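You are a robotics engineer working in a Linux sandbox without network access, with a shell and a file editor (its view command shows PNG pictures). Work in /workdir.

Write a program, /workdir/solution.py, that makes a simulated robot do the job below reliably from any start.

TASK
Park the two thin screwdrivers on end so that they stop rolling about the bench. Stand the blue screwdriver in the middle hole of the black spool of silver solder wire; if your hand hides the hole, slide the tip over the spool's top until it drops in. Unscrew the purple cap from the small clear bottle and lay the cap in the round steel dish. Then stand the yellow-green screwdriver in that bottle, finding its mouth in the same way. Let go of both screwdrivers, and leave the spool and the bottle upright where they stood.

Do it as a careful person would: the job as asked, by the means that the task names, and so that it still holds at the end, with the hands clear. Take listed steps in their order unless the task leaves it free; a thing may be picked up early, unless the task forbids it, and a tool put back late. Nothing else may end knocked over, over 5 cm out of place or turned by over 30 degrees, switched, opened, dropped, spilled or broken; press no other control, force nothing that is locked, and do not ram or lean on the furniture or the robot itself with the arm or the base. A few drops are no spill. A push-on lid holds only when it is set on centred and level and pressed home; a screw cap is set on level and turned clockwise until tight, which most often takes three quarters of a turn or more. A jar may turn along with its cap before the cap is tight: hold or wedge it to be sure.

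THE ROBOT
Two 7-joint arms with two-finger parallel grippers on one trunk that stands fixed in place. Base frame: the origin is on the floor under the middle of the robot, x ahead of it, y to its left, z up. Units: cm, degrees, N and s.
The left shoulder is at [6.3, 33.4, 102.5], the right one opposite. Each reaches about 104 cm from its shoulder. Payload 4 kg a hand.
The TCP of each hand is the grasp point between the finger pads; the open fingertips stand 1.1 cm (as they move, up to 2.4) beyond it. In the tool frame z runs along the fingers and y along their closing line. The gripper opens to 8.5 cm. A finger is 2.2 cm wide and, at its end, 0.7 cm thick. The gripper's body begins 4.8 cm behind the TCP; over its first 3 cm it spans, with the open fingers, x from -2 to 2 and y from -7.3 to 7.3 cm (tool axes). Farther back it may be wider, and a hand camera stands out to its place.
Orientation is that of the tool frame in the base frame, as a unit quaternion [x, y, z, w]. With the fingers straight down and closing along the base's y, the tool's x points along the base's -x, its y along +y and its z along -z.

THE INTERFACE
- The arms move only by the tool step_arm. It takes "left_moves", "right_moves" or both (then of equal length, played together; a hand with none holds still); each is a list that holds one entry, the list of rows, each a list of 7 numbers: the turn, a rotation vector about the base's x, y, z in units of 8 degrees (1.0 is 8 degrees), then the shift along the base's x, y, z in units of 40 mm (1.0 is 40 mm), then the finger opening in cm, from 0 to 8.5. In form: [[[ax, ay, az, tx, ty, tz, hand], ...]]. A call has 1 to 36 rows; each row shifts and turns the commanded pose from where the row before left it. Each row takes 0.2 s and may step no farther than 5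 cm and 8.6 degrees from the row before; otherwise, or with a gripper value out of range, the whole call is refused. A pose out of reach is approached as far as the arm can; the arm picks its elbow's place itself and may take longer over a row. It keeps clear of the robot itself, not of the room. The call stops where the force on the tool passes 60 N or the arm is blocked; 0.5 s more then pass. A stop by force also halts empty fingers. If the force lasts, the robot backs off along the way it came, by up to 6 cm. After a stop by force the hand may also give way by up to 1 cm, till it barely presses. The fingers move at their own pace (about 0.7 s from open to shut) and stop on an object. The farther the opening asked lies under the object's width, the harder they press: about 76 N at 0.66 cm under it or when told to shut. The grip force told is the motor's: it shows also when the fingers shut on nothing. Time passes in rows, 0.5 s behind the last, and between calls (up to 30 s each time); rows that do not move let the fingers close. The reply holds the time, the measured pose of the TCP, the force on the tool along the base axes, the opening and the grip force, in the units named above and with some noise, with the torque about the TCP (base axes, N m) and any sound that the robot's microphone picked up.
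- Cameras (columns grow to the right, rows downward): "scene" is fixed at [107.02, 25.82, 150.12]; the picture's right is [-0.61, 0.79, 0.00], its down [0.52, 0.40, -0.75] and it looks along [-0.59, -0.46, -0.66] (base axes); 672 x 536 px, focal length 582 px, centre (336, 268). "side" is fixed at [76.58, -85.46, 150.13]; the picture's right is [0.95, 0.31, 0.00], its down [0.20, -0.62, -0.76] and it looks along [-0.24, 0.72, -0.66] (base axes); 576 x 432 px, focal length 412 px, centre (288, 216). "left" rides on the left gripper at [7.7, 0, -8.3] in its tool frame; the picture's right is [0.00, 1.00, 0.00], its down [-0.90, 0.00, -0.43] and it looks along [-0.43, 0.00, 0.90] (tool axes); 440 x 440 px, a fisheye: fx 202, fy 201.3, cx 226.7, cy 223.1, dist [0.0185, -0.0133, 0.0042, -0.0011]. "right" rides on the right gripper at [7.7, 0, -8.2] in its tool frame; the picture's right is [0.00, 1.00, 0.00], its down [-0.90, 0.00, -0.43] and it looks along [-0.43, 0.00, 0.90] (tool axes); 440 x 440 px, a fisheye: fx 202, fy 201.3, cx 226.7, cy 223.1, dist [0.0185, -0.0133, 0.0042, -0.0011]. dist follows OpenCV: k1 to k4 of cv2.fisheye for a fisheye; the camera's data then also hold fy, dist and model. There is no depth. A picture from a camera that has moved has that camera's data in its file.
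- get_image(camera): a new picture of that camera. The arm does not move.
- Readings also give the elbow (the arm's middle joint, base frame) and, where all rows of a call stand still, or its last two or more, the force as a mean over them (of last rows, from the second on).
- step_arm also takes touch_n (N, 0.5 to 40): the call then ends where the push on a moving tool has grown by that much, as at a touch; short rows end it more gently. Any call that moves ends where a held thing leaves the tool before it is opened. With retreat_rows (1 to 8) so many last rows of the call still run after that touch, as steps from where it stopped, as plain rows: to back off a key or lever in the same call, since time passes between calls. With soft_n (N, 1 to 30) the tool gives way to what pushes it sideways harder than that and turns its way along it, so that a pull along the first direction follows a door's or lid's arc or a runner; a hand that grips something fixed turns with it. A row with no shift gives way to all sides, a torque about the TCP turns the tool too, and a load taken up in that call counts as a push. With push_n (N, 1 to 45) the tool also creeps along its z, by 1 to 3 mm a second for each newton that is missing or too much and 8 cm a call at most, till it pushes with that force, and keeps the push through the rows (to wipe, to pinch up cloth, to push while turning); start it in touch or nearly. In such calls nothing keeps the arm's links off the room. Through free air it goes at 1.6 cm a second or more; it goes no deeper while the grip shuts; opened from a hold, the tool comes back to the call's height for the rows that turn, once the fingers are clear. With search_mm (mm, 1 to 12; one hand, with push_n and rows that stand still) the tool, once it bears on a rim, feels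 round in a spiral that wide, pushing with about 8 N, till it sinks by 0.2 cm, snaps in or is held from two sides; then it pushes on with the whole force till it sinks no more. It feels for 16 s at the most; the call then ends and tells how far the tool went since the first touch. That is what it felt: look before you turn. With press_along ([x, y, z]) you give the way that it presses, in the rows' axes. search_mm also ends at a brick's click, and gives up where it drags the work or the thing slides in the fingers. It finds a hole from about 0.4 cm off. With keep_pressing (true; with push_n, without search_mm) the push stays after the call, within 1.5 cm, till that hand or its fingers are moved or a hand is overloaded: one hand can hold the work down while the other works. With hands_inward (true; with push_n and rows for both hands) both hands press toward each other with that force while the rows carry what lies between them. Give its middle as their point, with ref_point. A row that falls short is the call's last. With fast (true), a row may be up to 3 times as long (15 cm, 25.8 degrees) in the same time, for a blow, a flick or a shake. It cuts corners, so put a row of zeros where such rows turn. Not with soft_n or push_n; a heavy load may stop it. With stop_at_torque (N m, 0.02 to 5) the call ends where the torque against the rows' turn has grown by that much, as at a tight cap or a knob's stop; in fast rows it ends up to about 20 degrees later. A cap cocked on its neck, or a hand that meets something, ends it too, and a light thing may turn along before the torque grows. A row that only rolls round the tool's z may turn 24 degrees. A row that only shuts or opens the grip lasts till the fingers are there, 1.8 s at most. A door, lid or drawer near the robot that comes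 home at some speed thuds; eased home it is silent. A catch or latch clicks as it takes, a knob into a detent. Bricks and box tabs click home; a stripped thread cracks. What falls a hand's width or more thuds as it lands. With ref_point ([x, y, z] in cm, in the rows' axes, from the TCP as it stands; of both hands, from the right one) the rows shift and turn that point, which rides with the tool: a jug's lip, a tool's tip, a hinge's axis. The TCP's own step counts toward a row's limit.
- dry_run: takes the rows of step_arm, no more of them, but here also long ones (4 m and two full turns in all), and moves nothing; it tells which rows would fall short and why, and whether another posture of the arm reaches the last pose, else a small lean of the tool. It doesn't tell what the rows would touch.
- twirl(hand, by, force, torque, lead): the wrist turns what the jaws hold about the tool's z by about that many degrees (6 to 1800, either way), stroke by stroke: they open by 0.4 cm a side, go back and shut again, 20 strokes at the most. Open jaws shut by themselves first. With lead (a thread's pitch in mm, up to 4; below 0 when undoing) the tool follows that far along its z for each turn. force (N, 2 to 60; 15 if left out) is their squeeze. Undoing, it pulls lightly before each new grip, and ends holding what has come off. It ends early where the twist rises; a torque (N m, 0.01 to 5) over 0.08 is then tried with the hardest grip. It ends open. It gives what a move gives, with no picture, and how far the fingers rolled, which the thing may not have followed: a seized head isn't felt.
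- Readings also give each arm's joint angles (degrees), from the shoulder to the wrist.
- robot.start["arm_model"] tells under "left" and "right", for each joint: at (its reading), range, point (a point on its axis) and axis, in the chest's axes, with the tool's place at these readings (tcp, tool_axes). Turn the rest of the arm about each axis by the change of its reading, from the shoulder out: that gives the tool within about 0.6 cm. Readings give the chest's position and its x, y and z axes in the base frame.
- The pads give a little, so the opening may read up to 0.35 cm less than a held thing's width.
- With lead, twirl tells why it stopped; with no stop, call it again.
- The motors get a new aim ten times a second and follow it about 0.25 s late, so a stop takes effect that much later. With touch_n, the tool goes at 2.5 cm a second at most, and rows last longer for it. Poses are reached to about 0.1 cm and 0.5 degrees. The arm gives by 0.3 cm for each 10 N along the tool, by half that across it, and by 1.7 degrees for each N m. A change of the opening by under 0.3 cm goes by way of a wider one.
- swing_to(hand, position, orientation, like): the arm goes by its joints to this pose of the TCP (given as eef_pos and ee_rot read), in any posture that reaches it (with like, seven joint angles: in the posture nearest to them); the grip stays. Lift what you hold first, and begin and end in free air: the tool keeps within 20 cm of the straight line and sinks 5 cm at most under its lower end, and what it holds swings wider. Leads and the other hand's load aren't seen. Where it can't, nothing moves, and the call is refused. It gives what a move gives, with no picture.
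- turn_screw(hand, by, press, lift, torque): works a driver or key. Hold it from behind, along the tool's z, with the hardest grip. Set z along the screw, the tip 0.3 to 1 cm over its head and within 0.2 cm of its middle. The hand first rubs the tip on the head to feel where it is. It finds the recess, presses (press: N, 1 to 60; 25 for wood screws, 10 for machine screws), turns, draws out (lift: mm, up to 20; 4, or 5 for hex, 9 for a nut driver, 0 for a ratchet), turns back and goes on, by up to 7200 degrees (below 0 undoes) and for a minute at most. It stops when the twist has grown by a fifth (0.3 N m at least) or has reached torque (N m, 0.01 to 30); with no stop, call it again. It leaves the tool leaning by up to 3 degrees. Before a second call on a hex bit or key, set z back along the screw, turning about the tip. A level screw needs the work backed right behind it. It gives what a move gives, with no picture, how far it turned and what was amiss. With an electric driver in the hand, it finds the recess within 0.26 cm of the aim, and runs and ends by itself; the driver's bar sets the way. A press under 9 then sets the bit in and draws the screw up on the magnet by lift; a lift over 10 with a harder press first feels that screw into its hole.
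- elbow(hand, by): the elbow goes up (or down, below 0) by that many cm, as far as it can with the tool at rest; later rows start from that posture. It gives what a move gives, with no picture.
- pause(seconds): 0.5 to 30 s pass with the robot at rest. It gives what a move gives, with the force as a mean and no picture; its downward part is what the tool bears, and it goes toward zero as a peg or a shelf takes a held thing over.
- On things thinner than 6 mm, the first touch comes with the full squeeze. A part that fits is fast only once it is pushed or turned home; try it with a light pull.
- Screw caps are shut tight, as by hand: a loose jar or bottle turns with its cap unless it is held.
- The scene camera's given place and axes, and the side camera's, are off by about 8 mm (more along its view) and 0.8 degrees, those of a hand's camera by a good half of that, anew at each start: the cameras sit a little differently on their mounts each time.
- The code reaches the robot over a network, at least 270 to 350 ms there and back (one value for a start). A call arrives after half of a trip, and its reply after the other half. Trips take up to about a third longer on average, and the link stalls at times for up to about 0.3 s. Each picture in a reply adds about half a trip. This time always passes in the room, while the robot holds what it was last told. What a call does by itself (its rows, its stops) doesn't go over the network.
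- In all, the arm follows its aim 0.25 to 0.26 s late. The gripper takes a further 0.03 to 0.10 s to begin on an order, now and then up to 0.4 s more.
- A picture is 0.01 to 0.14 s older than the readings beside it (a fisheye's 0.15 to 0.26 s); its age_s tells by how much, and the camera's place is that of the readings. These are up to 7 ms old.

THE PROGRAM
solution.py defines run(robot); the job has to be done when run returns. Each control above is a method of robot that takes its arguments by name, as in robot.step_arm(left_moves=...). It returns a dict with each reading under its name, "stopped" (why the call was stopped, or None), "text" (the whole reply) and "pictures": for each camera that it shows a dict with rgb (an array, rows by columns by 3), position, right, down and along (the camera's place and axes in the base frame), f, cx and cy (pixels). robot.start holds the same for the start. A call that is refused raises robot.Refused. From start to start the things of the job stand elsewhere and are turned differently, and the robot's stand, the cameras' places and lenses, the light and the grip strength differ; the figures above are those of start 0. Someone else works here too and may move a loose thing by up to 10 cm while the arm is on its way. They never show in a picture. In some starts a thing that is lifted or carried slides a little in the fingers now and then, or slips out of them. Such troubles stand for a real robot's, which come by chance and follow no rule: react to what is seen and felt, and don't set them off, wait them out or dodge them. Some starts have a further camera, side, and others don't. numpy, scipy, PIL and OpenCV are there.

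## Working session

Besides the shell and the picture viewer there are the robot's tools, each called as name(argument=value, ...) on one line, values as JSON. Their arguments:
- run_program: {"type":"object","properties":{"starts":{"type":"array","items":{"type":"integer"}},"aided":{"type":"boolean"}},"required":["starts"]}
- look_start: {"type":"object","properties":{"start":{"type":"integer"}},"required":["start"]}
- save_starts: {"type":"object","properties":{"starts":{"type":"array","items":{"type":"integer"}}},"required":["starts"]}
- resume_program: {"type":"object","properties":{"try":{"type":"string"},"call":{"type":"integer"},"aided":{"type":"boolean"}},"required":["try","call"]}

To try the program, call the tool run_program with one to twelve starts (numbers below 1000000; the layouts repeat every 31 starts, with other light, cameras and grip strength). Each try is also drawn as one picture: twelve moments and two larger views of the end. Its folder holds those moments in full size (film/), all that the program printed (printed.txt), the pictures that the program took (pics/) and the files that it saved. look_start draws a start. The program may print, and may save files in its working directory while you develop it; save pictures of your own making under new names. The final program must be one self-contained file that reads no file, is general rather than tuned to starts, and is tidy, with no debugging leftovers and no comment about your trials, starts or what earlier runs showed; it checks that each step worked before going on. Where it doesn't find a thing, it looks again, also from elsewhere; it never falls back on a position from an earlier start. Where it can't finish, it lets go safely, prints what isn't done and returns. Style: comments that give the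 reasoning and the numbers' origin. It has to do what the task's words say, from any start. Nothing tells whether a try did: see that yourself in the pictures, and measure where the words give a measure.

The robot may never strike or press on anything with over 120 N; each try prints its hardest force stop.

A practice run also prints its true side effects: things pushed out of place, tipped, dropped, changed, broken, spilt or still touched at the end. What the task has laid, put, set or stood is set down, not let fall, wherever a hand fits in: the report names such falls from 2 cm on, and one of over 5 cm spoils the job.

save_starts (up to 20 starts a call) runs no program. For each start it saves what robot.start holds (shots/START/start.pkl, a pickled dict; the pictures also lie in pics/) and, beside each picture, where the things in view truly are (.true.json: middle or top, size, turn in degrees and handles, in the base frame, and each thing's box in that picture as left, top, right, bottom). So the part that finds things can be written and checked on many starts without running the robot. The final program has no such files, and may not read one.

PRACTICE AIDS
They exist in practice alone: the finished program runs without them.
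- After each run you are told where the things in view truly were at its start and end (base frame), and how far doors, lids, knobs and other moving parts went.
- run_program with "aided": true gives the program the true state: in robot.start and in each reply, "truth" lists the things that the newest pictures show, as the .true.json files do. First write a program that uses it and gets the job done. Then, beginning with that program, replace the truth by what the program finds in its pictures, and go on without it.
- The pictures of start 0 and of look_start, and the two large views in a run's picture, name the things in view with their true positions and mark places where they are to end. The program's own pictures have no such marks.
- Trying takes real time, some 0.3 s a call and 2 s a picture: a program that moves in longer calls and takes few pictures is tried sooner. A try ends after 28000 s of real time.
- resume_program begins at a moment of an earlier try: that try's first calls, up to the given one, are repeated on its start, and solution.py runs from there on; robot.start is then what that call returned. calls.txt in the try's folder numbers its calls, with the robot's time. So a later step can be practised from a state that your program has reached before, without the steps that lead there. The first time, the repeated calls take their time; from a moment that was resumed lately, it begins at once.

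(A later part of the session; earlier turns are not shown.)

```bash
cd /workdir && cat src/10_head.py src/15_things.py src/20_arm.py
```

```text
"""Park two screwdrivers on end: the blue one in the solder spool, the yellow-green one in the bottle.

Plan
  1. Calibrate all cameras against each other on the grain of the bench, which also gives its height.
  2. Pick the blue screwdriver up by the end of its handle, turn it upright, measure it in the hand
     with the other hand's camera and lower it into the spool's middle hole until it stands.
  3. Hold the bottle with one hand, unscrew the cap in strokes with the other, lay the cap in the dish.
  4. Stand the yellow-green screwdriver in the bottle as in 2.
Everything is looked at again just before it is touched, since it may have been moved, and each step
is checked in new pictures before the next one begins.

Units are cm, degrees and N, in the base frame unless tool axes are named.
"""
import itertools
from collections import Counter, namedtuple

import cv2
import numpy as np
from scipy.optimize import least_squares
from scipy.spatial.transform import Rotation

HANDS = ("left", "right")
OTHER = {"left": "right", "right": "left"}
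UP = np.array([0.0, 0.0, 1.0])


class Setback(Exception):
    """A step did not work out; the caller looks again and tries anew."""


class Bump(Setback):
    """A hand met something where its way was thought to be clear."""


class Missing(Setback):
    """A thing was looked for from all sides in vain."""


# A freak picture or pose may also upset the arithmetic; that is a reason to look again, too.
MISHAPS = (Setback, ArithmeticError, LookupError, ValueError, cv2.error)


# --------------------------------------------------------------------------------------------- geometry

def unit(v):
    v = np.asarray(v, float)
    return v / np.maximum(np.linalg.norm(v, axis=-1, keepdims=True), 1e-12)


def norm(v):
    return np.linalg.norm(v, axis=-1)


def axis_turn(axis, degrees):
    """Rotation matrices about the x (0), y (1) or z (2) axis, for one angle or an array of them."""
    angle = np.radians(np.asarray(degrees, float))
    i, j = (axis + 1) % 3, (axis + 2) % 3
    m = np.zeros(angle.shape + (3, 3))
    m[..., axis, axis] = 1.0
    m[..., i, i] = m[..., j, j] = np.cos(angle)
    m[..., j, i] = np.sin(angle)
    m[..., i, j] = -np.sin(angle)
    return m


def rot_x(degrees):
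    return axis_turn(0, degrees)


def rot_y(degrees):
    return axis_turn(1, degrees)


def rot_z(degrees):
    return axis_turn(2, degrees)


def tipped(toward, tilt):
    """The turn that leans an upright thing by `tilt` in the direction `toward`."""
    return rot_z(toward) @ rot_y(tilt) @ rot_z(-toward)


def turn_between(r_from, r_to):
    """The rotation vector, in degrees, that takes one orientation to another."""
    return Rotation.from_matrix(r_to @ np.swapaxes(r_from, -1, -2)).as_rotvec(degrees=True)


def turned(rotvec):
    return Rotation.from_rotvec(rotvec, degrees=True).as_matrix()


def heading(v):
    return np.degrees(np.arctan2(v[..., 1], v[..., 0]))


def level(degrees):
    return rot_z(degrees)[..., 0]


def level_shifts(x, y):
    return np.stack([x, y, np.zeros_like(x)], -1)


def at_height(points, z):
    xy = np.asarray(points, float)[..., :2]
    return np.concatenate([xy, np.full_like(xy[..., :1], z)], -1)


def combinations(*choices):
    """Every combination of the choices, one row for each kind of choice."""
    return np.array(list(itertools.product(*choices)), float).T


def angle_between(a, b):
    return float(np.degrees(np.arccos(np.clip(unit(a) @ unit(b), -1.0, 1.0))))


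# ------------------------------------------------------------------------------------------- the things
# Sizes of the parts, as listed for them or measured in calibrated close-ups.

# `colour_span` is the coloured part of the handle, `dark_end` the end of its dark part and `grip_at`
# the place for the pads, all counted from the butt. The yellow-green one stands only 2.7 cm out of
# the bottle, so it is held very high.
Driver = namedtuple("Driver", "name colour length radius colour_span dark_end grip_at holder")
BLUE = Driver("blue screwdriver", "blue", 11.1, 0.52, (0.0, 8.1), 8.1, 2.2, "spool")
GREEN = Driver("yellow-green screwdriver", "green", 13.4, 0.40, (1.2, 10.3), 1.2, 1.5, "bottle")

SPOOL_RADIUS, SPOOL_RING_INSIDE, SPOOL_HOLE, SPOOL_HEIGHT = 2.7, 1.8, 0.75, 2.9
BOTTLE_RADIUS, BOTTLE_SHOULDER, BOTTLE_MOUTH, BOTTLE_HEIGHT = 2.4, 8.3, 1.3, 11.2
CAP_RADIUS, CAP_HEIGHT, CAP_TOP = 1.8, 1.9, 11.5
COLLAR_RADIUS, COLLAR_HEIGHT = 1.65, 9.1  # the purple tamper ring, which stays on the bottle
DISH_RADIUS, DISH_FLOOR_RADIUS, DISH_FLOOR, DISH_HEIGHT = 7.4, 5.5, 0.35, 4.3
HOLDER_HEIGHT = {"spool": SPOOL_HEIGHT, "bottle": BOTTLE_HEIGHT}
HOLDER_BORE = {"spool": SPOOL_HOLE, "bottle": BOTTLE_MOUTH}
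HOLDER_INSIDE = {"spool": SPOOL_HOLE, "bottle": 2.0}
HOLDER_FLOOR = {"spool": 0.0, "bottle": 0.5}  # the spool's hole goes right through

# What the hands can reach at bench height; things are searched for here.
WORK_X, WORK_Y = (38.0, 100.0), (-76.0, 54.0)

Rod = namedtuple("Rod", "butt axis")  # a screwdriver's pose; the axis points at its tip


# ----------------------------------------------------------------------------------- the arms and hands

class Pose(namedtuple("Pose", "p r")):
    """Place and axes of a TCP; both may carry a leading axis for many poses at once."""

    def points(self, local):
        return self.p[..., None, :] + np.asarray(local, float) @ np.swapaxes(self.r, -1, -2)

    def point(self, local):
        return self.p + self.r @ np.asarray(local, float)

    def shifted(self, by):
        return Pose(self.p + by, self.r)

    def backed(self, distance):
        return Pose(self.p - distance * self.r[..., 2], self.r)

    def swung(self, turn, pivot):
        return Pose(pivot + turn @ (self.p - pivot), turn @ self.r)

    def pick(self, index):
        return Pose(self.p[index], self.r[index])


def joined(poses):
    """One path from single poses and paths."""
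    return Pose(np.concatenate([pose.p.reshape(-1, 3) for pose in poses]),
                np.concatenate([pose.r.reshape(-1, 3, 3) for pose in poses]))


def paced(path, step, turn):
    """The same path in even steps of at most `step` cm and `turn` degrees."""
    turns = turn_between(path.r[:-1], path.r[1:])
    shifts = np.diff(path.p, axis=0)
    effort = np.append(0, np.cumsum(np.maximum(norm(shifts) / step, norm(turns) / turn) + 1e-6))
    at = np.interp(np.linspace(0, effort[-1], int(np.ceil(effort[-1])) + 1), effort, np.arange(len(effort)))
    leg = np.minimum(at.astype(int), len(turns) - 1)
    share = (at - leg)[:, None]
    return Pose(path.p[leg] + share * shifts[leg], turned(share * turns[leg]) @ path.r[leg])


def legs(path, most):
    """A path cut into even parts of at most so many steps."""
    steps = len(path.p) - 1
    ends = np.linspace(0, steps, int(np.ceil(steps / most)) + 1).round().astype(int)
    return [path.pick(slice(first, last + 1)) for first, last in zip(ends[:-1], ends[1:])]


def nearest_on(path, pose):
    fine = paced(path, 0.02, 0.2)
    return fine.pick(np.argmin(norm(fine.p - pose.p) + norm(turn_between(fine.r, pose.r)) / 10))


def pose_with(r, local, world):
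    """The pose with axes r that puts a point given in tool axes at a point of the room."""
    return Pose(world - (r @ np.asarray(local, float)[..., None])[..., 0], r)


HALF_TURN = np.diag([-1.0, -1.0, 1.0])
CAMERA_IN_TOOL = np.array([7.7, 0.0, -8.25])
CAMERA_AXES_IN_TOOL = np.array([[0, 1, 0], [-0.9026, 0, -0.4304], [-0.4304, 0, 0.9026]]).T
OPEN = 8.5
FINGER_HALF_WIDTH, FINGER_THICKNESS = 1.1, 0.7


def leaning(azimuth, lean, spin=0.0, roll=0.0):
    """Tool axes for fingers that point down, then `lean` toward `azimuth`.

    With spin 0 they close level and the camera is on the upper side, with 180 on the lower side.
    `roll` tips the whole hand about the level line along the azimuth.
    """
    return rot_z(azimuth) @ rot_x(roll) @ rot_y(180 - np.asarray(lean)) @ HALF_TURN @ rot_z(spin)


def fingertip_reach(gap):
    """The fingers swing on 5.7 cm links: their tips stand 1.1 cm beyond the TCP when open, 2.4 shut."""
    return np.sqrt(5.7 ** 2 - (gap / 2 - 0.6) ** 2) - 3.3


def gripper_boxes(gap):
    """Corners of the parts that the hand's own camera sees, in tool axes, about 0.2 cm oversize."""
    tip, half = fingertip_reach(gap), gap / 2
    boxes = [list(itertools.product((-2.2, 2.2), (-4, 0, 4), (-6.5, -4.6)))]
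    for side in (-1, 1):
        inner = side * (half - 0.15)
        boxes.append(list(itertools.product((-1.3, 1.3), (inner, side * (half + 1.5)), (tip - 4, tip + 0.2))))
        boxes.append(list(itertools.product((-2, 2), (inner, side * (half + 3.2)), [tip - 3.7]))
                     + list(itertools.product((-2.2, 2.2), (side * 0.5, side * 7.3), [-6.2])))
    return [np.array(box, float) for box in boxes]


def hand_balls(gap):
    """The hand as balls (x, y, z, radius) in tool axes, from the data sheet and pictures of it.

    The first FINGER_BALLS of them are the fingers.
    """
    tip, half = fingertip_reach(gap), gap / 2
    fingers = [(0, side * (half + 0.55), tip - back, 1.15) for back in (0.9, 2.6) for side in (-1, 1)]
    links = [ball for side in (-1, 1)
             for ball in ((0, side * (half + 1.5), tip - 5.4, 1.9), (0, side * 4.7, -6.9, 2.3))]
    camera = [(8.0, 0, -9.5, 2.1), (5.0, 0, -11.3, 1.5), (5.9, 2.5, -14.4, 2.5), (5.9, -2.5, -14.4, 2.5)]
    body = [(0, 0, -7.4, 2.6), (-3.8, 0, -9.2, 2.2), (-3.8, 0, -10.8, 2.2)]
    wrist = [(0, 0, z, 4.1) for z in (-12.0, -15.5, -19.0, -23.0)] + [(0, 0, z, 5.0) for z in (-27.0, -31.0)]
    return np.array(fingers + links + camera + body + wrist, float)


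FINGER_BALLS = 4


class Arm:
    """An arm's geometry.

    All is planned with the elbow straight up (joint 3 at zero), which has a closed-form inverse.
    """

    def __init__(self, model, chest):
        joints = np.array([*model["point"], model["tcp"]]) + chest
        self.side = np.sign(joints[0, 1] - chest[1])  # the right arm is the left one's mirror image
        self.shoulder = at_height(joints[0], joints[1, 2])
        self.upper, self.fore, self.hand = norm(joints[3::2] - joints[1:-1:2])
        self.limits = np.array(model["range"])[:, 1]
        self.stretch = self.upper + self.fore - 0.5  # keeps the elbow bent by 13 degrees

    def wrist(self, pose):
        return pose.p - self.hand * pose.r[..., 2]

    def _upper_arm(self, wrist):
        """Heading, shoulder pitch and elbow bend that bring the wrist to a point."""
        w = wrist - self.shoulder
        d = norm(w)
        bend = np.arccos(np.clip((d * d - self.upper ** 2 - self.fore ** 2) / (2 * self.upper * self.fore), -1, 1))
        pitch = np.arccos(w[..., 2] / d) - np.arctan2(self.fore * np.sin(bend), self.upper + self.fore * np.cos(bend))
        return heading(w), np.degrees(pitch), np.degrees(bend)

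    def forearm_axes(self, wrist):
        yaw, pitch, bend = self._upper_arm(wrist)
        return rot_z(yaw) @ rot_y(pitch + bend)

    def elbow(self, pose):
        wrist = self.wrist(pose)
        return wrist - self.fore * self.forearm_axes(wrist)[..., 2]

    def tool_axes(self, wrist, wrist_joints):
        a, b, c = np.moveaxis(wrist_joints, -1, 0)
        return self.forearm_axes(wrist) @ rot_z(self.side * a) @ rot_y(b) @ rot_z(self.side * c) @ HALF_TURN

    def joints(self, pose):
        wrist = self.wrist(pose)
        yaw, pitch, bend = self._upper_arm(wrist)
        m = np.swapaxes(self.forearm_axes(wrist), -1, -2) @ pose.r @ HALF_TURN
        return np.stack([-self.side * yaw, pitch, 0 * yaw, bend,
                         self.side * np.degrees(np.arctan2(m[..., 1, 2], m[..., 0, 2])),
                         np.degrees(np.arccos(np.clip(m[..., 2, 2], -1, 1))),
                         self.side * np.degrees(np.arctan2(m[..., 2, 1], -m[..., 2, 0]))], -1)

    def slack(self, pose):
        """How far a pose lies inside the arm's range, in cm of stretch or tens of degrees.

        The wrist stays bent by 20 degrees or more, since it flips over when it goes straight.
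        """
        q = np.abs(self.joints(pose))
        to_limits = (self.limits - 5 - q).min(-1)
        return np.minimum(self.stretch - norm(self.wrist(pose) - self.shoulder),
                          np.minimum(to_limits, q[..., 5] - 20) / 10)

    def drawn_in(self, pose):
        """Shift poses toward the shoulder as far as needed for the arm to reach them."""
        w = self.wrist(pose) - self.shoulder
        return pose.shifted(-unit(w) * np.maximum(norm(w) - self.stretch + 0.05, 0)[..., None])

    def balls(self, pose, gap, load=None, elbow=None):
        """Centres and radii of the balls that cover the hand, its load, the forearm and upper arm."""
        local = hand_balls(gap) if load is None else np.vstack([hand_balls(gap), load])
        wrist, elbow = self.wrist(pose), self.elbow(pose) if elbow is None else elbow
        limb = [wrist + share * (elbow - wrist) for share in (0.2, 0.4, 0.6, 0.8, 1.0)]
        limb += [elbow + share * (self.shoulder - elbow) for share in (0.2, 0.4)]
        centres = np.concatenate([pose.points(local[:, :3]), np.stack(limb, -2)], -2)
        return centres, np.append(local[:, 3], [5, 5.5, 6, 7, 8, 7, 7])


def rod_in_room(pose, held):
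    return Rod(pose.point(held.butt), pose.r @ held.axis)


def rod_in_tool(pose, rod):
    return Rod((rod.butt - pose.p) @ pose.r, rod.axis @ pose.r)


def tilt_of(rod):
    """The turn that takes a level rod to the slope of this one."""
    return tipped(heading(rod.axis), -np.degrees(np.arcsin(rod.axis[2])))


def rod_points(driver, rod):
    return rod.butt + np.linspace(0.4, driver.length - 0.2, 10)[:, None] * rod.axis


def rod_balls(driver, held):
    return np.column_stack([rod_points(driver, held), np.linspace(0.5, 0.3, 10)])


def bottle_balls(bottle):
    return np.array([[*(bottle.butt + along * bottle.axis), BOTTLE_RADIUS] for along in (1.5, 4.0, 6.5, 9.0)])


def pooled(ball_sets):
    return tuple(np.concatenate(part) for part in zip(*ball_sets))


def ball_gap(a, b):
    """The least distance between two sets of balls; the first may hold many poses."""
    return (norm(a[0][..., :, None, :] - b[0]) - a[1][:, None] - b[1]).min((-1, -2))


class Room:
    """What must not be hit: the bench, and the things on it as posts (x, y, radius, top).

    `whim` is how many points the planners may take off at random, so that a retry goes another way.
    """

    def __init__(self, bench, things, whim=0.0, squeeze=0.0):
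        self.bench, self.things, self.whim = bench, dict(things), whim
        posts = [(0.0, 0.0, 8.0, 200.0)]  # the robot's mast
        for name, place in self.things.items():
            posts += self._posts(name, place)
        self.posts = np.array(posts) - [0, 0, squeeze, 0]

    def without(self, *names):
        return Room(self.bench, {name: place for name, place in self.things.items() if name not in names}, self.whim)

    def squeezed(self):
        """The same with slimmer posts, which uses up the planners' margins in a tight spot."""
        return Room(self.bench, self.things, self.whim, squeeze=1.2)

    def _posts(self, name, place):
        if isinstance(name, Driver):
            return [(x, y, 0.7, z + 0.6) for x, y, z in rod_points(name, place)]
        if name == "dish":
            return [(*(place + radius * level(a))[:2], 0.5, self.bench + height) for a in range(0, 360, 15)
                    for radius, height in ((DISH_RADIUS - 0.2, DISH_HEIGHT), (DISH_RADIUS - 1.1, DISH_HEIGHT / 2))]
        if name == "bottle":
            return [(*place[:2], BOTTLE_RADIUS, self.bench + 9.0), (*place[:2], CAP_RADIUS, self.bench + CAP_TOP)]
        if name == "fallen bottle":
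            return [(x, y, radius, z + radius) for x, y, z, radius in bottle_balls(place)]
        if name == "cap":
            return [(*place[:2], 2.1, self.bench + 2 * CAP_RADIUS)]  # it may lie on its side
        return [(*place[:2], SPOOL_RADIUS, self.bench + SPOOL_HEIGHT)]

    def distance(self, points):
        """From points to the nearest post."""
        aside = np.hypot(points[..., None, 0] - self.posts[:, 0], points[..., None, 1] - self.posts[:, 1])
        aside -= self.posts[:, 2]
        above = points[..., None, 2] - self.posts[:, 3]
        outside = np.hypot(np.maximum(aside, 0), np.maximum(above, 0))
        return (outside + np.minimum(np.maximum(aside, above), 0)).min(-1)

    def clearance(self, balls, fingers_on_bench=False):
        centres, radii = balls
        floor = (centres[..., 2] - radii - self.bench)[..., FINGER_BALLS * fingers_on_bench:]
        return np.minimum((self.distance(centres) - radii).min(-1), floor.min(-1))
```

```bash
cd /workdir && cat src/30_camera.py src/40_see.py | head -560
```

```text
# ---------------------------------------------------------------------------------------------- cameras

class View:
    """One picture with its camera.

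    `errors` holds each camera's mounting error once it is known. `gap` is the opening of the camera's
    own hand, and `balls` cover the parts of the robot that may stand in the picture.
    """

    def __init__(self, name, picture, errors, gap, balls):
        self.name, self.errors, self.cues = name, errors, {}
        self.rgb = np.asarray(picture["rgb"])[..., :3].astype(np.float32)
        self.given_origin = np.array(picture["position"], float)
        axes = np.column_stack([picture["right"], picture["down"], picture["along"]])
        self.given_axes = Rotation.from_matrix(axes).as_matrix()
        self.focal = np.array([picture["f"], picture.get("fy", picture["f"])], float)
        self.centre = np.array([picture["cx"], picture["cy"]], float)
        self.fisheye = picture.get("model") == "fisheye"
        self.dist = np.array(picture.get("dist", np.zeros(4)), float)
        self.free = self._free_sight(gap, balls)

    def frame(self, error=None):
        """The camera's place and axes, corrected by a shift (cm) and a turn (degrees) in its own axes."""
        error = self.errors.get(self.name, np.zeros(6)) if error is None else error
        return self.given_origin + self.given_axes @ error[:3], self.given_axes @ turned(error[3:])

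    @property
    def origin(self):
        return self.frame()[0]

    def _bend(self, theta):
        k, t2 = self.dist, theta * theta
        return 1 + t2 * (k[0] + t2 * (k[1] + t2 * (k[2] + t2 * k[3])))

    def _pixels(self, local):
        if self.fisheye:
            r = np.hypot(local[..., 0], local[..., 1]) + 1e-9
            theta = np.minimum(np.arctan2(r, local[..., 2]), 1.5)
            scale = theta * self._bend(theta) / r
        else:
            scale = 1 / np.maximum(local[..., 2], 1e-3)
        return self.centre + self.focal * local[..., :2] * scale[..., None]

    def project(self, points):
        origin, axes = self.frame()
        return self._pixels((points - origin) @ axes)

    def local_rays(self, pixels):
        xy = (pixels - self.centre) / self.focal
        if not self.fisheye:
            return unit(np.concatenate([xy, np.ones_like(xy[..., :1])], -1))
        bent = norm(xy)[..., None] + 1e-9
        theta = bent
        for _ in range(5):
            theta = bent / self._bend(theta)
        return np.concatenate([xy / bent * np.sin(theta), np.cos(theta)], -1)

    def pixel_size(self, points):
        return norm(points - self.origin) / self.focal[0]

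    def _free_sight(self, gap, balls):
        """How far each pixel sees before it meets the robot; zero where it shows nothing of use."""
        free = np.zeros(self.rgb.shape[:2], np.float32)
        free[2:-2, 2:-2] = np.inf
        origin, axes = self.frame()
        local = (balls[0] - origin) @ axes
        for k in np.argsort(-norm(local)):
            if local[k, 2] > balls[1][k] / 2:
                outline = self._pixels(local[k] + balls[1][k] * CIRCLE[:, :2] @ square_to(local[k]))
                cv2.fillConvexPoly(free, np.clip(outline, -9999, 9999).astype(np.int32), float(norm(local[k])))
        if self.name in HANDS:
            rows, cols = np.indices(free.shape)
            free[np.hypot(cols - self.centre[0], rows - self.centre[1]) > 1.08 * self.focal[0]] = 0  # image circle
            free[rows > self.centre[1] + 0.7 * self.focal[1]] = 0  # the gripper's body
            for box in gripper_boxes(gap):
                corners = self.given_origin + (box - CAMERA_IN_TOOL) @ CAMERA_AXES_IN_TOOL @ self.given_axes.T
                cv2.fillConvexPoly(free, cv2.convexHull(self.project(corners).astype(np.int32)), 0)
        return free

    def sample(self, points, image=None):
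        """Values of an image (or the colours) at a 2-D array of points, and whether each is in sight."""
        uv = self.project(points).astype(np.float32)
        values = cv2.remap(self.rgb if image is None else image, uv, None, cv2.INTER_LINEAR)
        return values, cv2.remap(self.free, uv, None, cv2.INTER_NEAREST) > norm(points - self.origin)

    def read_colours(self, bench):
        """Work out how much each pixel looks like each material, from 0 to 1.

        The wood serves as the grey card against colour cast and exposure. The cues rise evenly from
        wood or grey to the full colour, since thin things blend with what lies behind them.
        """
        colours, seen = self.sample(level_grid(WORK_X, WORK_Y, bench, 2.0))
        wood = colours[seen & is_wood(colours)]
        gains = WOOD / np.median(wood, 0) if len(wood) > 30 else 1.0
        r, g, b = np.moveaxis(blur(self.rgb * gains, 0.7), -1, 0)
        total = r + g + b + 40  # the offset keeps the grain of dark pixels from counting as colour
        cues = {"blue": np.interp((b - np.maximum(r, g)) / total, (-0.17, -0.02, 0.06), (0, 0.35, 1)),
                "green": np.minimum((g - (r + b) / 2) / total + 0.017, (g - r) / total + 0.14) / 0.06,  # not yellow
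                "purple": np.minimum(0.4 * r + 0.6 * b - g, 1.5 * (r - g)) / total / 0.08,
                "grey": (0.18 - (r - b) / total) / 0.14,
                "light": np.log((g + 15) / 15) / 3.2}
        self.cues = {name: np.clip(cue, 0, 1).astype(np.float32) for name, cue in cues.items()}
        return self


WOOD = np.array([160.0, 117.0, 88.0])  # the bench's median colour in a well exposed picture
CIRCLE = rot_z(np.arange(0, 360, 15))[..., 0]


def square_to(direction):
    """Two unit vectors square to a direction and to each other."""
    first = unit(np.cross(direction, [1e-3, 2e-3, 1.0]))
    return np.stack([first, np.cross(unit(direction), first)], -2)


def level_grid(x_range, y_range, z, step):
    """Points of a level plane; rows run along x and columns along y."""
    x, y = np.meshgrid(np.arange(*x_range, step), np.arange(*y_range, step), indexing="ij")
    return np.stack([x, y, np.full_like(x, z)], -1)


def meet_height(origin, rays, z):
    return origin + rays * ((z - origin[..., 2]) / rays[..., 2])[..., None]


def blur(image, sigma):
    return cv2.GaussianBlur(image.astype(np.float32), (0, 0), sigma)


def peak_offset(before, at, after):
    """Where a parabola through three samples peaks, in samples from the middle one."""
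    return 0.5 * (before - after) / np.minimum(before - 2 * at + after, -1e-9)


def is_wood(colours):
    """The bench is a warm brown: red well above blue, green between them."""
    r, g, b = np.moveaxis(colours, -1, 0)
    return (r > 1.3 * b) & (r > 1.08 * g) & (g > b) & (r > 45)


def grain_matches(views, z, search, step=0.15, half=14):
    """Find the same patches of wood grain in pairs of views, both laid flat on the plane at height z.

    Returns the two views' indices and the two rays in their cameras' axes for each match.
    """
    grid = level_grid(WORK_X, WORK_Y, z, step)
    span = int(search / step)
    flats = []
    for view in views:
        colours, seen = view.sample(grid)
        sight = grid - view.origin
        # A pixel's footprint grows with distance and slant; beyond 0.45 cm the grain is gone.
        sharp = norm(sight) ** 2 / np.abs(sight[..., 2]) / view.focal[0] < 0.45
        grey = np.log(colours.sum(-1) + 30)
        good = cv2.erode((seen & sharp & is_wood(blur(colours, 1.5))).astype(np.uint8),
                         np.ones((2 * half + 1,) * 2, np.uint8))
        flats.append((blur(grey, 1.0) - blur(grey, 4.0), good > 0))
    edge = half + span
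    spots = np.zeros(grid.shape[:2], bool)
    spots[edge:-edge:half + 4, edge:-edge:half + 4] = True
    first, second, rays_a, rays_b = [], [], [], []
    for a, b in itertools.combinations(range(len(views)), 2):
        shared = np.argwhere(spots & flats[a][1] & flats[b][1])
        pairs = []
        for i, j in shared[::max(1, len(shared) // 70)]:
            patch = flats[a][0][i - half:i + half + 1, j - half:j + half + 1]
            area = flats[b][0][i - edge:i + edge + 1, j - edge:j + edge + 1]
            fit = cv2.matchTemplate(area, patch, cv2.TM_CCOEFF_NORMED)
            u, v = np.unravel_index(fit.argmax(), fit.shape)
            if fit[u, v] > 0.6 and 0 < u < 2 * span and 0 < v < 2 * span:
                shift = [u - span + peak_offset(*fit[u - 1:u + 2, v]),
                         v - span + peak_offset(*fit[u, v - 1:v + 2]), 0]
                pairs.append((grid[i, j], grid[i, j] + step * np.array(shift)))
        if pairs:
            pairs = np.array(pairs)
            first += [a] * len(pairs)
            second += [b] * len(pairs)
            rays_a += list(views[a].local_rays(views[a].project(pairs[:, 0])))
            rays_b += list(views[b].local_rays(views[b].project(pairs[:, 1])))
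    return np.array(first, int), np.array(second, int), np.array(rays_a), np.array(rays_b)


def rough_height(views):
    """The bench's height to about 2 cm: of the usual heights, the one at which most of the grain matches."""
    return float(max(np.arange(64, 93, 2), key=lambda z: len(grain_matches(views, z, 2.5)[0])))


def calibrate(views, errors, z):
    """Fit each camera's mounting error and the bench's height so that all views agree on the grain.

    The hands' poses are exact, so views from differently turned hands pin the errors down.
    Fills `errors`; returns the height and the median disagreement that is left, both in cm.
    """
    names = sorted({view.name for view in views})
    # The data sheet's errors: 0.8 cm and 0.8 degrees for fixed cameras, a good half on a hand.
    spread = np.repeat([0.5 if name in HANDS else 0.9 for name in names], 6)
    x = np.append(np.concatenate([errors.get(name, np.zeros(6)) for name in names]), z)
    for search, tolerance in ((4.0, 0.3), (0.8, 0.05)):
        first, second, rays_a, rays_b = grain_matches(views, x[-1], search)
        if len(first) < 50:
            raise Setback("too little of the bench is in sight to calibrate the cameras")

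        def disagreement(x):
            frames = [view.frame(x[:-1].reshape(-1, 6)[names.index(view.name)]) for view in views]
            origins, axes = (np.array(part) for part in zip(*frames))
            a, b = (meet_height(origins[k], np.einsum("nij,nj->ni", axes[k], rays), x[-1])
                    for k, rays in ((first, rays_a), (second, rays_b)))
            return (a - b)[:, :2]

        def residuals(x):
            return np.concatenate([disagreement(x).ravel(), 0.03 * x[:-1] / spread])

        x = least_squares(residuals, x, loss="soft_l1", f_scale=tolerance, max_nfev=20).x
        x = least_squares(residuals, x, loss="cauchy", f_scale=tolerance, max_nfev=20).x
        errors.update(zip(names, x[:-1].reshape(-1, 6)))
    return float(x[-1]), float(np.median(norm(disagreement(x))))


# --------------------------------------------------------------------------------------- finding things
# A thing is found by its outline: pairs of points just inside and just outside of it, between which a
# colour cue has to drop. An outline function lists such pairs for many trial places at once, and the
# place with the most contrast over all views wins. A score of 1 is full contrast all round.

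# `share` is a group's part in the score, and `full` the drop of the cue that counts as full contrast.
Edges = namedtuple("Edges", "cue inside outside share full", defaults=(1.0,))
# A stray line or edge follows about a quarter of an outline. Where there is no other reason to
# expect the thing, twice that is asked for.
FOUND, CLEARLY = 0.3, 0.48


def contrast(views, outline, places, hidden=0.0):
    """The score of each trial place. Near views count most; a mostly hidden outline counts less.

    `hidden` is the weight with which points that are out of sight count as showing no contrast.
    """
    total = weight = in_sight = 0.0
    for view in views:
        for edges in outline(places, view):
            inside, outside = np.broadcast_arrays(edges.inside, edges.outside)
            inside, outside = (points.reshape(len(places), -1, 3) for points in (inside, outside))
            (high, seen_in), (low, seen_out) = (view.sample(at, view.cues[edges.cue]) for at in (inside, outside))
            seen, share = seen_in & seen_out, edges.share / seen_in.shape[1]
            sharpness = 1 / (view.pixel_size(inside[:, 0]) ** 2 + 0.1 ** 2)
            total += sharpness * (share * seen * np.clip((high - low) / edges.full, -1, 1)).sum(1)
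            weight += sharpness * (share * np.where(seen, 1.0, hidden)).sum(1)
            in_sight += (share * seen).sum(1)
    return total / (weight + 1e-9) * np.minimum(in_sight / 0.6, 1)


def best_fit(views, outline, trials, steps, hidden=0.0, pull=0.0):
    """Climb from the best few trial places in steps that shrink to a sixteenth: (score, place).

    Close to a hand, `hidden` keeps a fit from gaining by tucking its weak parts behind the fingers.
    `pull` is the cost of each step away from zero; it settles what the views leave open.
    """
    def score(places):
        return contrast(views, outline, places, hidden) - pull * norm(places / steps)

    if not len(trials):
        return 0.0, None
    scores = np.concatenate([score(trials[k:k + 2000]) for k in range(0, len(trials), 2000)])
    moves = combinations(*[(0, -step, step) for step in steps]).T
    places = trials[np.argsort(-scores)[:3]]
    for place, scale in itertools.product(places, (1, 1, 0.5, 0.5, 0.25, 0.25, 0.125, 0.0625)):
        place += scale * moves[score(place + scale * moves).argmax()]
    best = score(places).argmax()
    return float(contrast(views, outline, places)[best]), places[best]


def circle_edges(cue, centres, view, radius, sign, share, full=1.0):
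    """A level circle with the cue high inside it (sign 1) or outside it (-1), at two widths of blur."""
    reach = sign * (np.array([1.0, 1.8]) * view.pixel_size(centres)[:, None] + [0.03, 0.04 * radius])
    inside, outside = (centres[:, None, None] + r[..., None, None] * CIRCLE for r in (radius - reach, radius + reach))
    return Edges(cue, inside, outside, share, full)


def spool_outline(feet, view):
    """The pale ring on the spool's top: five times as bright as the black hub, nearly twice as the wood."""
    top = feet + SPOOL_HEIGHT * UP
    return [circle_edges("light", top, view, SPOOL_RING_INSIDE, -1, 0.7, 0.5),
            circle_edges("light", top, view, SPOOL_RADIUS, 1, 0.3, 0.18)]


def dish_outline(feet, view):
    """The rim: bare steel within it; without it the wood, seen straight or mirrored in the wall."""
    return [circle_edges("grey", feet + DISH_HEIGHT * UP, view, DISH_RADIUS, 1, 1.0, 0.8)]


def collar_edges(bases, axes, view, share):
    """The bottle's thin purple collar, against what is seen on either side of it."""
    spokes = CIRCLE[:, :2] @ square_to(axes)
    ring = (bases + COLLAR_HEIGHT * axes)[:, None] + COLLAR_RADIUS * spokes
    across = unit(np.cross(np.cross(axes[:, None], spokes), ring - view.origin))
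    reach = (0.4 + 1.5 * view.pixel_size(ring)[..., None]) * across
    return [Edges("purple", ring, ring + side * reach, share / 2, 0.7) for side in (-1, 1)]


def open_outline(feet, view):
    """The open bottle is found by its collar alone, which its shoulder hides from a low camera."""
    return collar_edges(feet, UP[None], view, float(view.origin[2] > feet[0, 2] + BOTTLE_HEIGHT + 2.0))


def fallen_outline(bottles, view):
    """A bottle on its side: its collar, and the sides of its milky body against the wood."""
    body = bottles.butt[:, None] + np.linspace(0.5, BOTTLE_SHOULDER - 0.8, 8)[:, None] * bottles.axis[:, None]
    aside = unit(np.cross(bottles.axis[:, None], body - view.origin))
    blurred = 0.15 + 2 * view.pixel_size(body)[..., None]
    return collar_edges(*bottles, view, 0.5) + [
        Edges("grey", body + side * aside * (BOTTLE_RADIUS - blurred), body + side * aside * (BOTTLE_RADIUS + blurred),
              0.25, 0.5) for side in (-1, 1)]


def purple_drum(middles, view, height):
    """The silhouette of an upright purple cylinder as wide as the cap."""
    outward = CIRCLE[:, :2] @ square_to(middles - view.origin)
    # The soft sign spreads some points along the straight sides.
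    rim = middles[:, None] + CAP_RADIUS * unit(outward * [1, 1, 0]) + np.tanh(6 * outward * UP) * height / 2
    reach = view.pixel_size(middles)[:, None, None] * outward
    return [Edges("purple", rim - k * reach, rim + k * reach, 0.5) for k in (1.3, 3.0)]


def capped_outline(feet, view):
    """On the bottle, the cap and the collar below it make one purple drum."""
    height = CAP_TOP - COLLAR_HEIGHT
    return purple_drum(feet + (CAP_TOP - height / 2) * UP, view, height)


def cap_outline(feet, view):
    return purple_drum(feet + CAP_HEIGHT / 2 * UP, view, CAP_HEIGHT)


def rod_outline(driver, rods, view, colour_left=1.0):
    """A screwdriver: the sides and ends of its coloured handle, its steel shaft, and its dark part."""
    def along(distances):
        return rods.butt[:, None, None] + np.asarray(distances, float)[:, None] * rods.axis[:, None, None]

    first, last = driver.colour_span
    middle = rods.butt + rods.axis * last / 2
    across = np.cross(rods.axis, unit(middle - view.origin))
    aside = unit(across)[:, None, None] * np.array([-1, 1])[:, None, None]
    blurred = (1.2 * view.pixel_size(middle) + 0.03)[:, None, None, None]
    handle = along(np.linspace(first + 0.6, last - 0.6, 11))
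    shaft = along(np.linspace(last + 0.8, driver.length - 0.3, 4))
    insets = np.array([0.2, 0.5, 0.9])
    # A handle under 4.4 pixels wide pales.
    full = colour_left * np.clip(driver.radius / (2.2 * view.pixel_size(middle)), 0.55, 1)[:, None]
    edges = [Edges(driver.colour, handle + aside * np.maximum(driver.radius - k * blurred, 0),
                   handle + aside * (driver.radius + k * blurred), 0.26, full) for k in (1.0, 2.5)]
    edges += [Edges(driver.colour, along(end + sign * insets), along(end - sign * insets), 0.13, full)
              for end, sign in ((first, 1), (last, -1))]
    dark = along(np.linspace(0.25, 0.75, 5) * driver.dark_end)
    edges += [Edges("grey", shaft, shaft + aside * (0.2 + 2 * blurred), 0.1, 0.4),
              Edges("light", dark + aside * (driver.radius + 2 * blurred), dark, 0.12, 0.2)]
    # Seen end on it has no outline, so a view from within 37 degrees of its axis counts less.
    broadside = np.minimum(norm(across) / 0.6, 1)[:, None] ** 2
    return [group._replace(share=group.share * broadside) for group in edges]


def spots_with(views, cue, least, z, step, near):
    """The places (x, y) on a level plane where some view shows a cue: all over the bench, or `near` a point."""
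    ranges = (WORK_X, WORK_Y) if near is None else [(at - NEARBY, at + NEARBY) for at in near[:2]]
    grid = level_grid(*ranges, z, step)
    marks = [view.sample(grid, view.cues[cue]) for view in views]
    return grid[..., :2], np.any([seen & (values > least) for values, seen in marks], 0)


NEARBY = 13.0  # a thing may have been moved by 10 cm since it was last seen

# How to find each round thing: its outline, and the cue, radius and height of its most telling circle.
ROUND_THINGS = {"spool": (spool_outline, "grey", SPOOL_RADIUS - 0.45, SPOOL_HEIGHT),
                "dish": (dish_outline, "grey", DISH_RADIUS - 0.8, DISH_HEIGHT),
                "capped bottle": (capped_outline, "purple", CAP_RADIUS - 0.6, CAP_TOP - CAP_HEIGHT / 2),
                "open bottle": (open_outline, "purple", COLLAR_RADIUS, COLLAR_HEIGHT),
                "cap": (cap_outline, "purple", CAP_RADIUS - 0.6, CAP_HEIGHT / 2)}


def find_round(name, views, bench, near=None):
    """A round thing that stands on the bench: (score, the middle of its foot)."""
    outline, cue, radius, height = ROUND_THINGS[name]
    step = 0.3 + 0.05 * radius
    spots, marked = spots_with(views, cue, 0.3, bench.z + height, step, near)
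    cells = int(radius / step) + 1
    ring = np.abs(np.hypot(*np.mgrid[-cells:cells + 1, -cells:cells + 1]) - radius / step) < 0.6
    likely = cv2.filter2D(marked.astype(np.float32), -1, ring / ring.sum()) > 0.3
    score, xy = best_fit(views, lambda xy, view: outline(at_height(xy, bench.z), view),
                         spots[likely & bench.holds(spots)], (step / 2, step / 2))
    return score, None if xy is None else at_height(xy, bench.z)


def find_fallen(views, bench, near):
    """The bottle lying on its side near where it stood: (score, a rod from its base toward its mouth)."""
    def bottles(places):
        axes = level(places[..., 2])
        return Rod(at_height(places, bench.z + BOTTLE_RADIUS) - COLLAR_HEIGHT * axes, axes)

    spots, marked = spots_with(views, "purple", 0.2, bench.z + BOTTLE_RADIUS, 0.25, near)
    by_collar = cv2.dilate(marked.astype(np.uint8), np.ones((13, 13), np.uint8)) & bench.holds(spots)
    trials = [(*spot, angle) for spot in spots[::3, ::3][by_collar[::3, ::3] > 0] for angle in range(0, 360, 10)]
    score, place = best_fit(views, lambda places, view: fallen_outline(bottles(places), view),
                            np.array(trials), (0.3, 0.3, 4.0))
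    return score, None if place is None else bottles(place)


def lines_with(views, cue, bench, z, near):
    """Places (x, y, heading) on a level plane where some view shows a thin line of colour."""
    step, lines = 0.35, []
    spots, marked = spots_with(views, cue, 0.42, z, step, near)
    x, y = np.mgrid[-10:11, -10:11]
    for angle in range(0, 180, 10):
        dx, dy, _ = level(angle)
        aside = np.abs(x * dy - y * dx)
        # The colour is on the line, and not 1.5 cm to either side of it.
        line, beside = ((np.abs(aside - off / step) < 0.6) & (np.hypot(x, y) <= 10) for off in (0, 1.5))
        ridge = cv2.filter2D(marked.astype(np.float32), -1, line / line.sum() - beside / beside.sum())
        lines += [(*spot, angle) for spot in spots[(ridge > max(0.3, ridge.max() - 0.4)) & bench.holds(spots)]]
    return lines


def find_lying(driver, views, bench, props, near=None):
    """A screwdriver that lies on the bench, or has fallen onto a thing of the room `props`: (score, rod)."""
    z = bench.z + driver.radius

    def rods(x, y, angle, lift=0.0, dip=0.0):
        axes = (rot_z(angle) @ rot_y(dip))[..., 0]
        return Rod(np.stack([x, y, 0 * x + z + lift], -1) - np.mean(driver.colour_span) * axes, axes)

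    def outline(places, view):
        return rod_outline(driver, rods(*places.T), view)

    def fit(trials, steps, hidden=0.0):
        score, place = best_fit(views, outline, np.array(trials), steps, hidden)
        if place is None:
            return score, None
        end_for_end = place * [1, 1, 1, 1, -1][:len(steps)] + [0, 0, 180, 0, 0][:len(steps)]
        score, place = best_fit(views, outline, np.array([place, end_for_end]), steps, hidden)
        return score, rods(*place)

    flat = fit(lines_with(views, driver.colour, bench, z, near), (0.2, 0.2, 2.5))
    if flat[0] > 0.6:
        return flat
    propped = fit([(*line, lift, dip) for lift in np.arange(1.0, DISH_HEIGHT + 1.5, 0.8)
                   for line in lines_with(views, driver.colour, bench, z + lift, near)[::2]
                   if props.distance(at_height(line, z)) < 0.6 * driver.length
                   for dip in range(-36, 37, 12)], (0.2, 0.2, 3.0, 0.3, 4.0), hidden=0.5)
    # Two more ways to move always fit a little better, so this has to win by a good margin.
    return propped if propped[0] > max(flat[0] + 0.15, CLEARLY) else flat


def find_held(driver, views, pose, pinch, axis):
    """A screwdriver held at the point `pinch` and last seen along `axis`: (score, rod), all in tool axes.

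    Flat pads leave it three ways to slide: along itself, across, and turning about the pinch.
    """
    across = np.cross(axis, [0, 1, 0])

    def rods(places):
        axes = rot_y(places[..., 2]) @ axis
        return Rod(pinch + places[..., 1:2] * across + (places[..., :1] - driver.grip_at) * axes, axes)

    def outline(places, view):
        butts, axes = rods(places)
        return rod_outline(driver, Rod(pose.points(butts), axes @ pose.r.T), view)

    # If it was moved just before the fingers shut, they may have it anywhere on its handle.
    trials = combinations(np.arange(-8, 2.1, 0.5), (-0.4, 0, 0.4), np.arange(-54, 55, 3)).T
    score, place = best_fit(views, outline, trials, (0.12, 0.15, 1.5), hidden=0.5, pull=0.003)
    return score, rods(place)


def find_standing(driver, views, foot):
    """A screwdriver with its tip on its holder's floor and passing through the hole: (score, rod)."""
    holder = driver.holder
    colour_left = 0.6 if holder == "bottle" else 1.0  # most of it is seen through the milky wall

    def rods(places):
        tips = foot + at_height(places[..., :2], HOLDER_FLOOR[holder])
        axes = unit(tips - foot - at_height(places[..., 2:4], HOLDER_HEIGHT[holder]))
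        lift = np.clip(places[..., 4:], 0, 0.8)  # a leaning tip may ride up the wall
        return Rod(tips - (driver.length + lift) * axes, axes)

    def disc(radius):
        return np.vstack([[0, 0], 0.5 * radius * CIRCLE[::3, :2], radius * CIRCLE[:, :2]])

    play = HOLDER_BORE[holder] - driver.radius / 2  # the hole takes the handle where it narrows
    trials = [(*tip, *top, 0.2) for tip in disc(HOLDER_INSIDE[holder]) for top in disc(play)]
    score, place = best_fit(views, lambda places, view: rod_outline(driver, rods(places), view, colour_left),
                            np.array(trials), (0.15, 0.15, 0.1, 0.1, 0.2), hidden=0.5)
    return score, rods(place)


class Bench:
    """The bench's height and its outline: the hull of the largest stretch of wood at that height."""

    STEP = 0.5

    def __init__(self, views, z):
        self.z = z
        self.grid = level_grid(WORK_X, WORK_Y, z, self.STEP)
        wood = cv2.morphologyEx(self._wood(views), cv2.MORPH_OPEN, np.ones((9, 9), np.uint8))
        outlines, _ = cv2.findContours(wood, cv2.RETR_EXTERNAL, cv2.CHAIN_APPROX_SIMPLE)
        top = cv2.fillConvexPoly(np.zeros_like(wood), cv2.convexHull(max(outlines, key=cv2.contourArea)), 1)
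        self.inset = self._depth(top) - self._depth(1 - top)
        self.box = self.grid[top > 0, :2].min(0) - 1.0, self.grid[top > 0, :2].max(0) + 1.0

    def _wood(self, views):
        """Where the views agree on wood. Steep ones count most, since glare greys it at a slant."""
        votes = 0.0
        for view in views:
            grey, seen = view.sample(self.grid, view.cues["grey"])
            votes += seen * np.sign(0.35 - grey) * unit(view.origin - self.grid)[..., 2] ** 2
        return (votes > 0.3).astype(np.uint8)  # the margin is one slanted view, which may take the floor for wood

    def _depth(self, mask):
        return cv2.distanceTransform(mask, cv2.DIST_L2, 5) * self.STEP

    def _lookup(self, chart, points):
        cells = np.round((points[..., :2] - self.grid[0, 0, :2]) / self.STEP).astype(int)
        return chart[tuple(np.moveaxis(np.clip(cells, 0, np.array(chart.shape) - 1), -1, 0))]

    def edge_distance(self, points):
        """How far inside the bench's edge points lie; below zero beyond it."""
        return self._lookup(self.inset, points)

    def holds(self, points):
        """Whether points may lie over the bench. Glare can cut a corner off its outline, so this goes by a box."""
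        return ((self.box[0] < points[..., :2]) & (points[..., :2] < self.box[1])).all(-1)

    def bare_spots(self, views, driver, rod):
        """A test for places to lay a screwdriver at: bare wood, or where it lies now, well inside the edge."""
        wood = self._wood(views)
        wood[Room(self.z, {driver: rod}).distance(self.grid) < 1.5] = 1
        chart = np.minimum(self._depth(wood) - 2.0, self.inset - 5.0)
        return lambda points: self._lookup(chart, points) > 0
```

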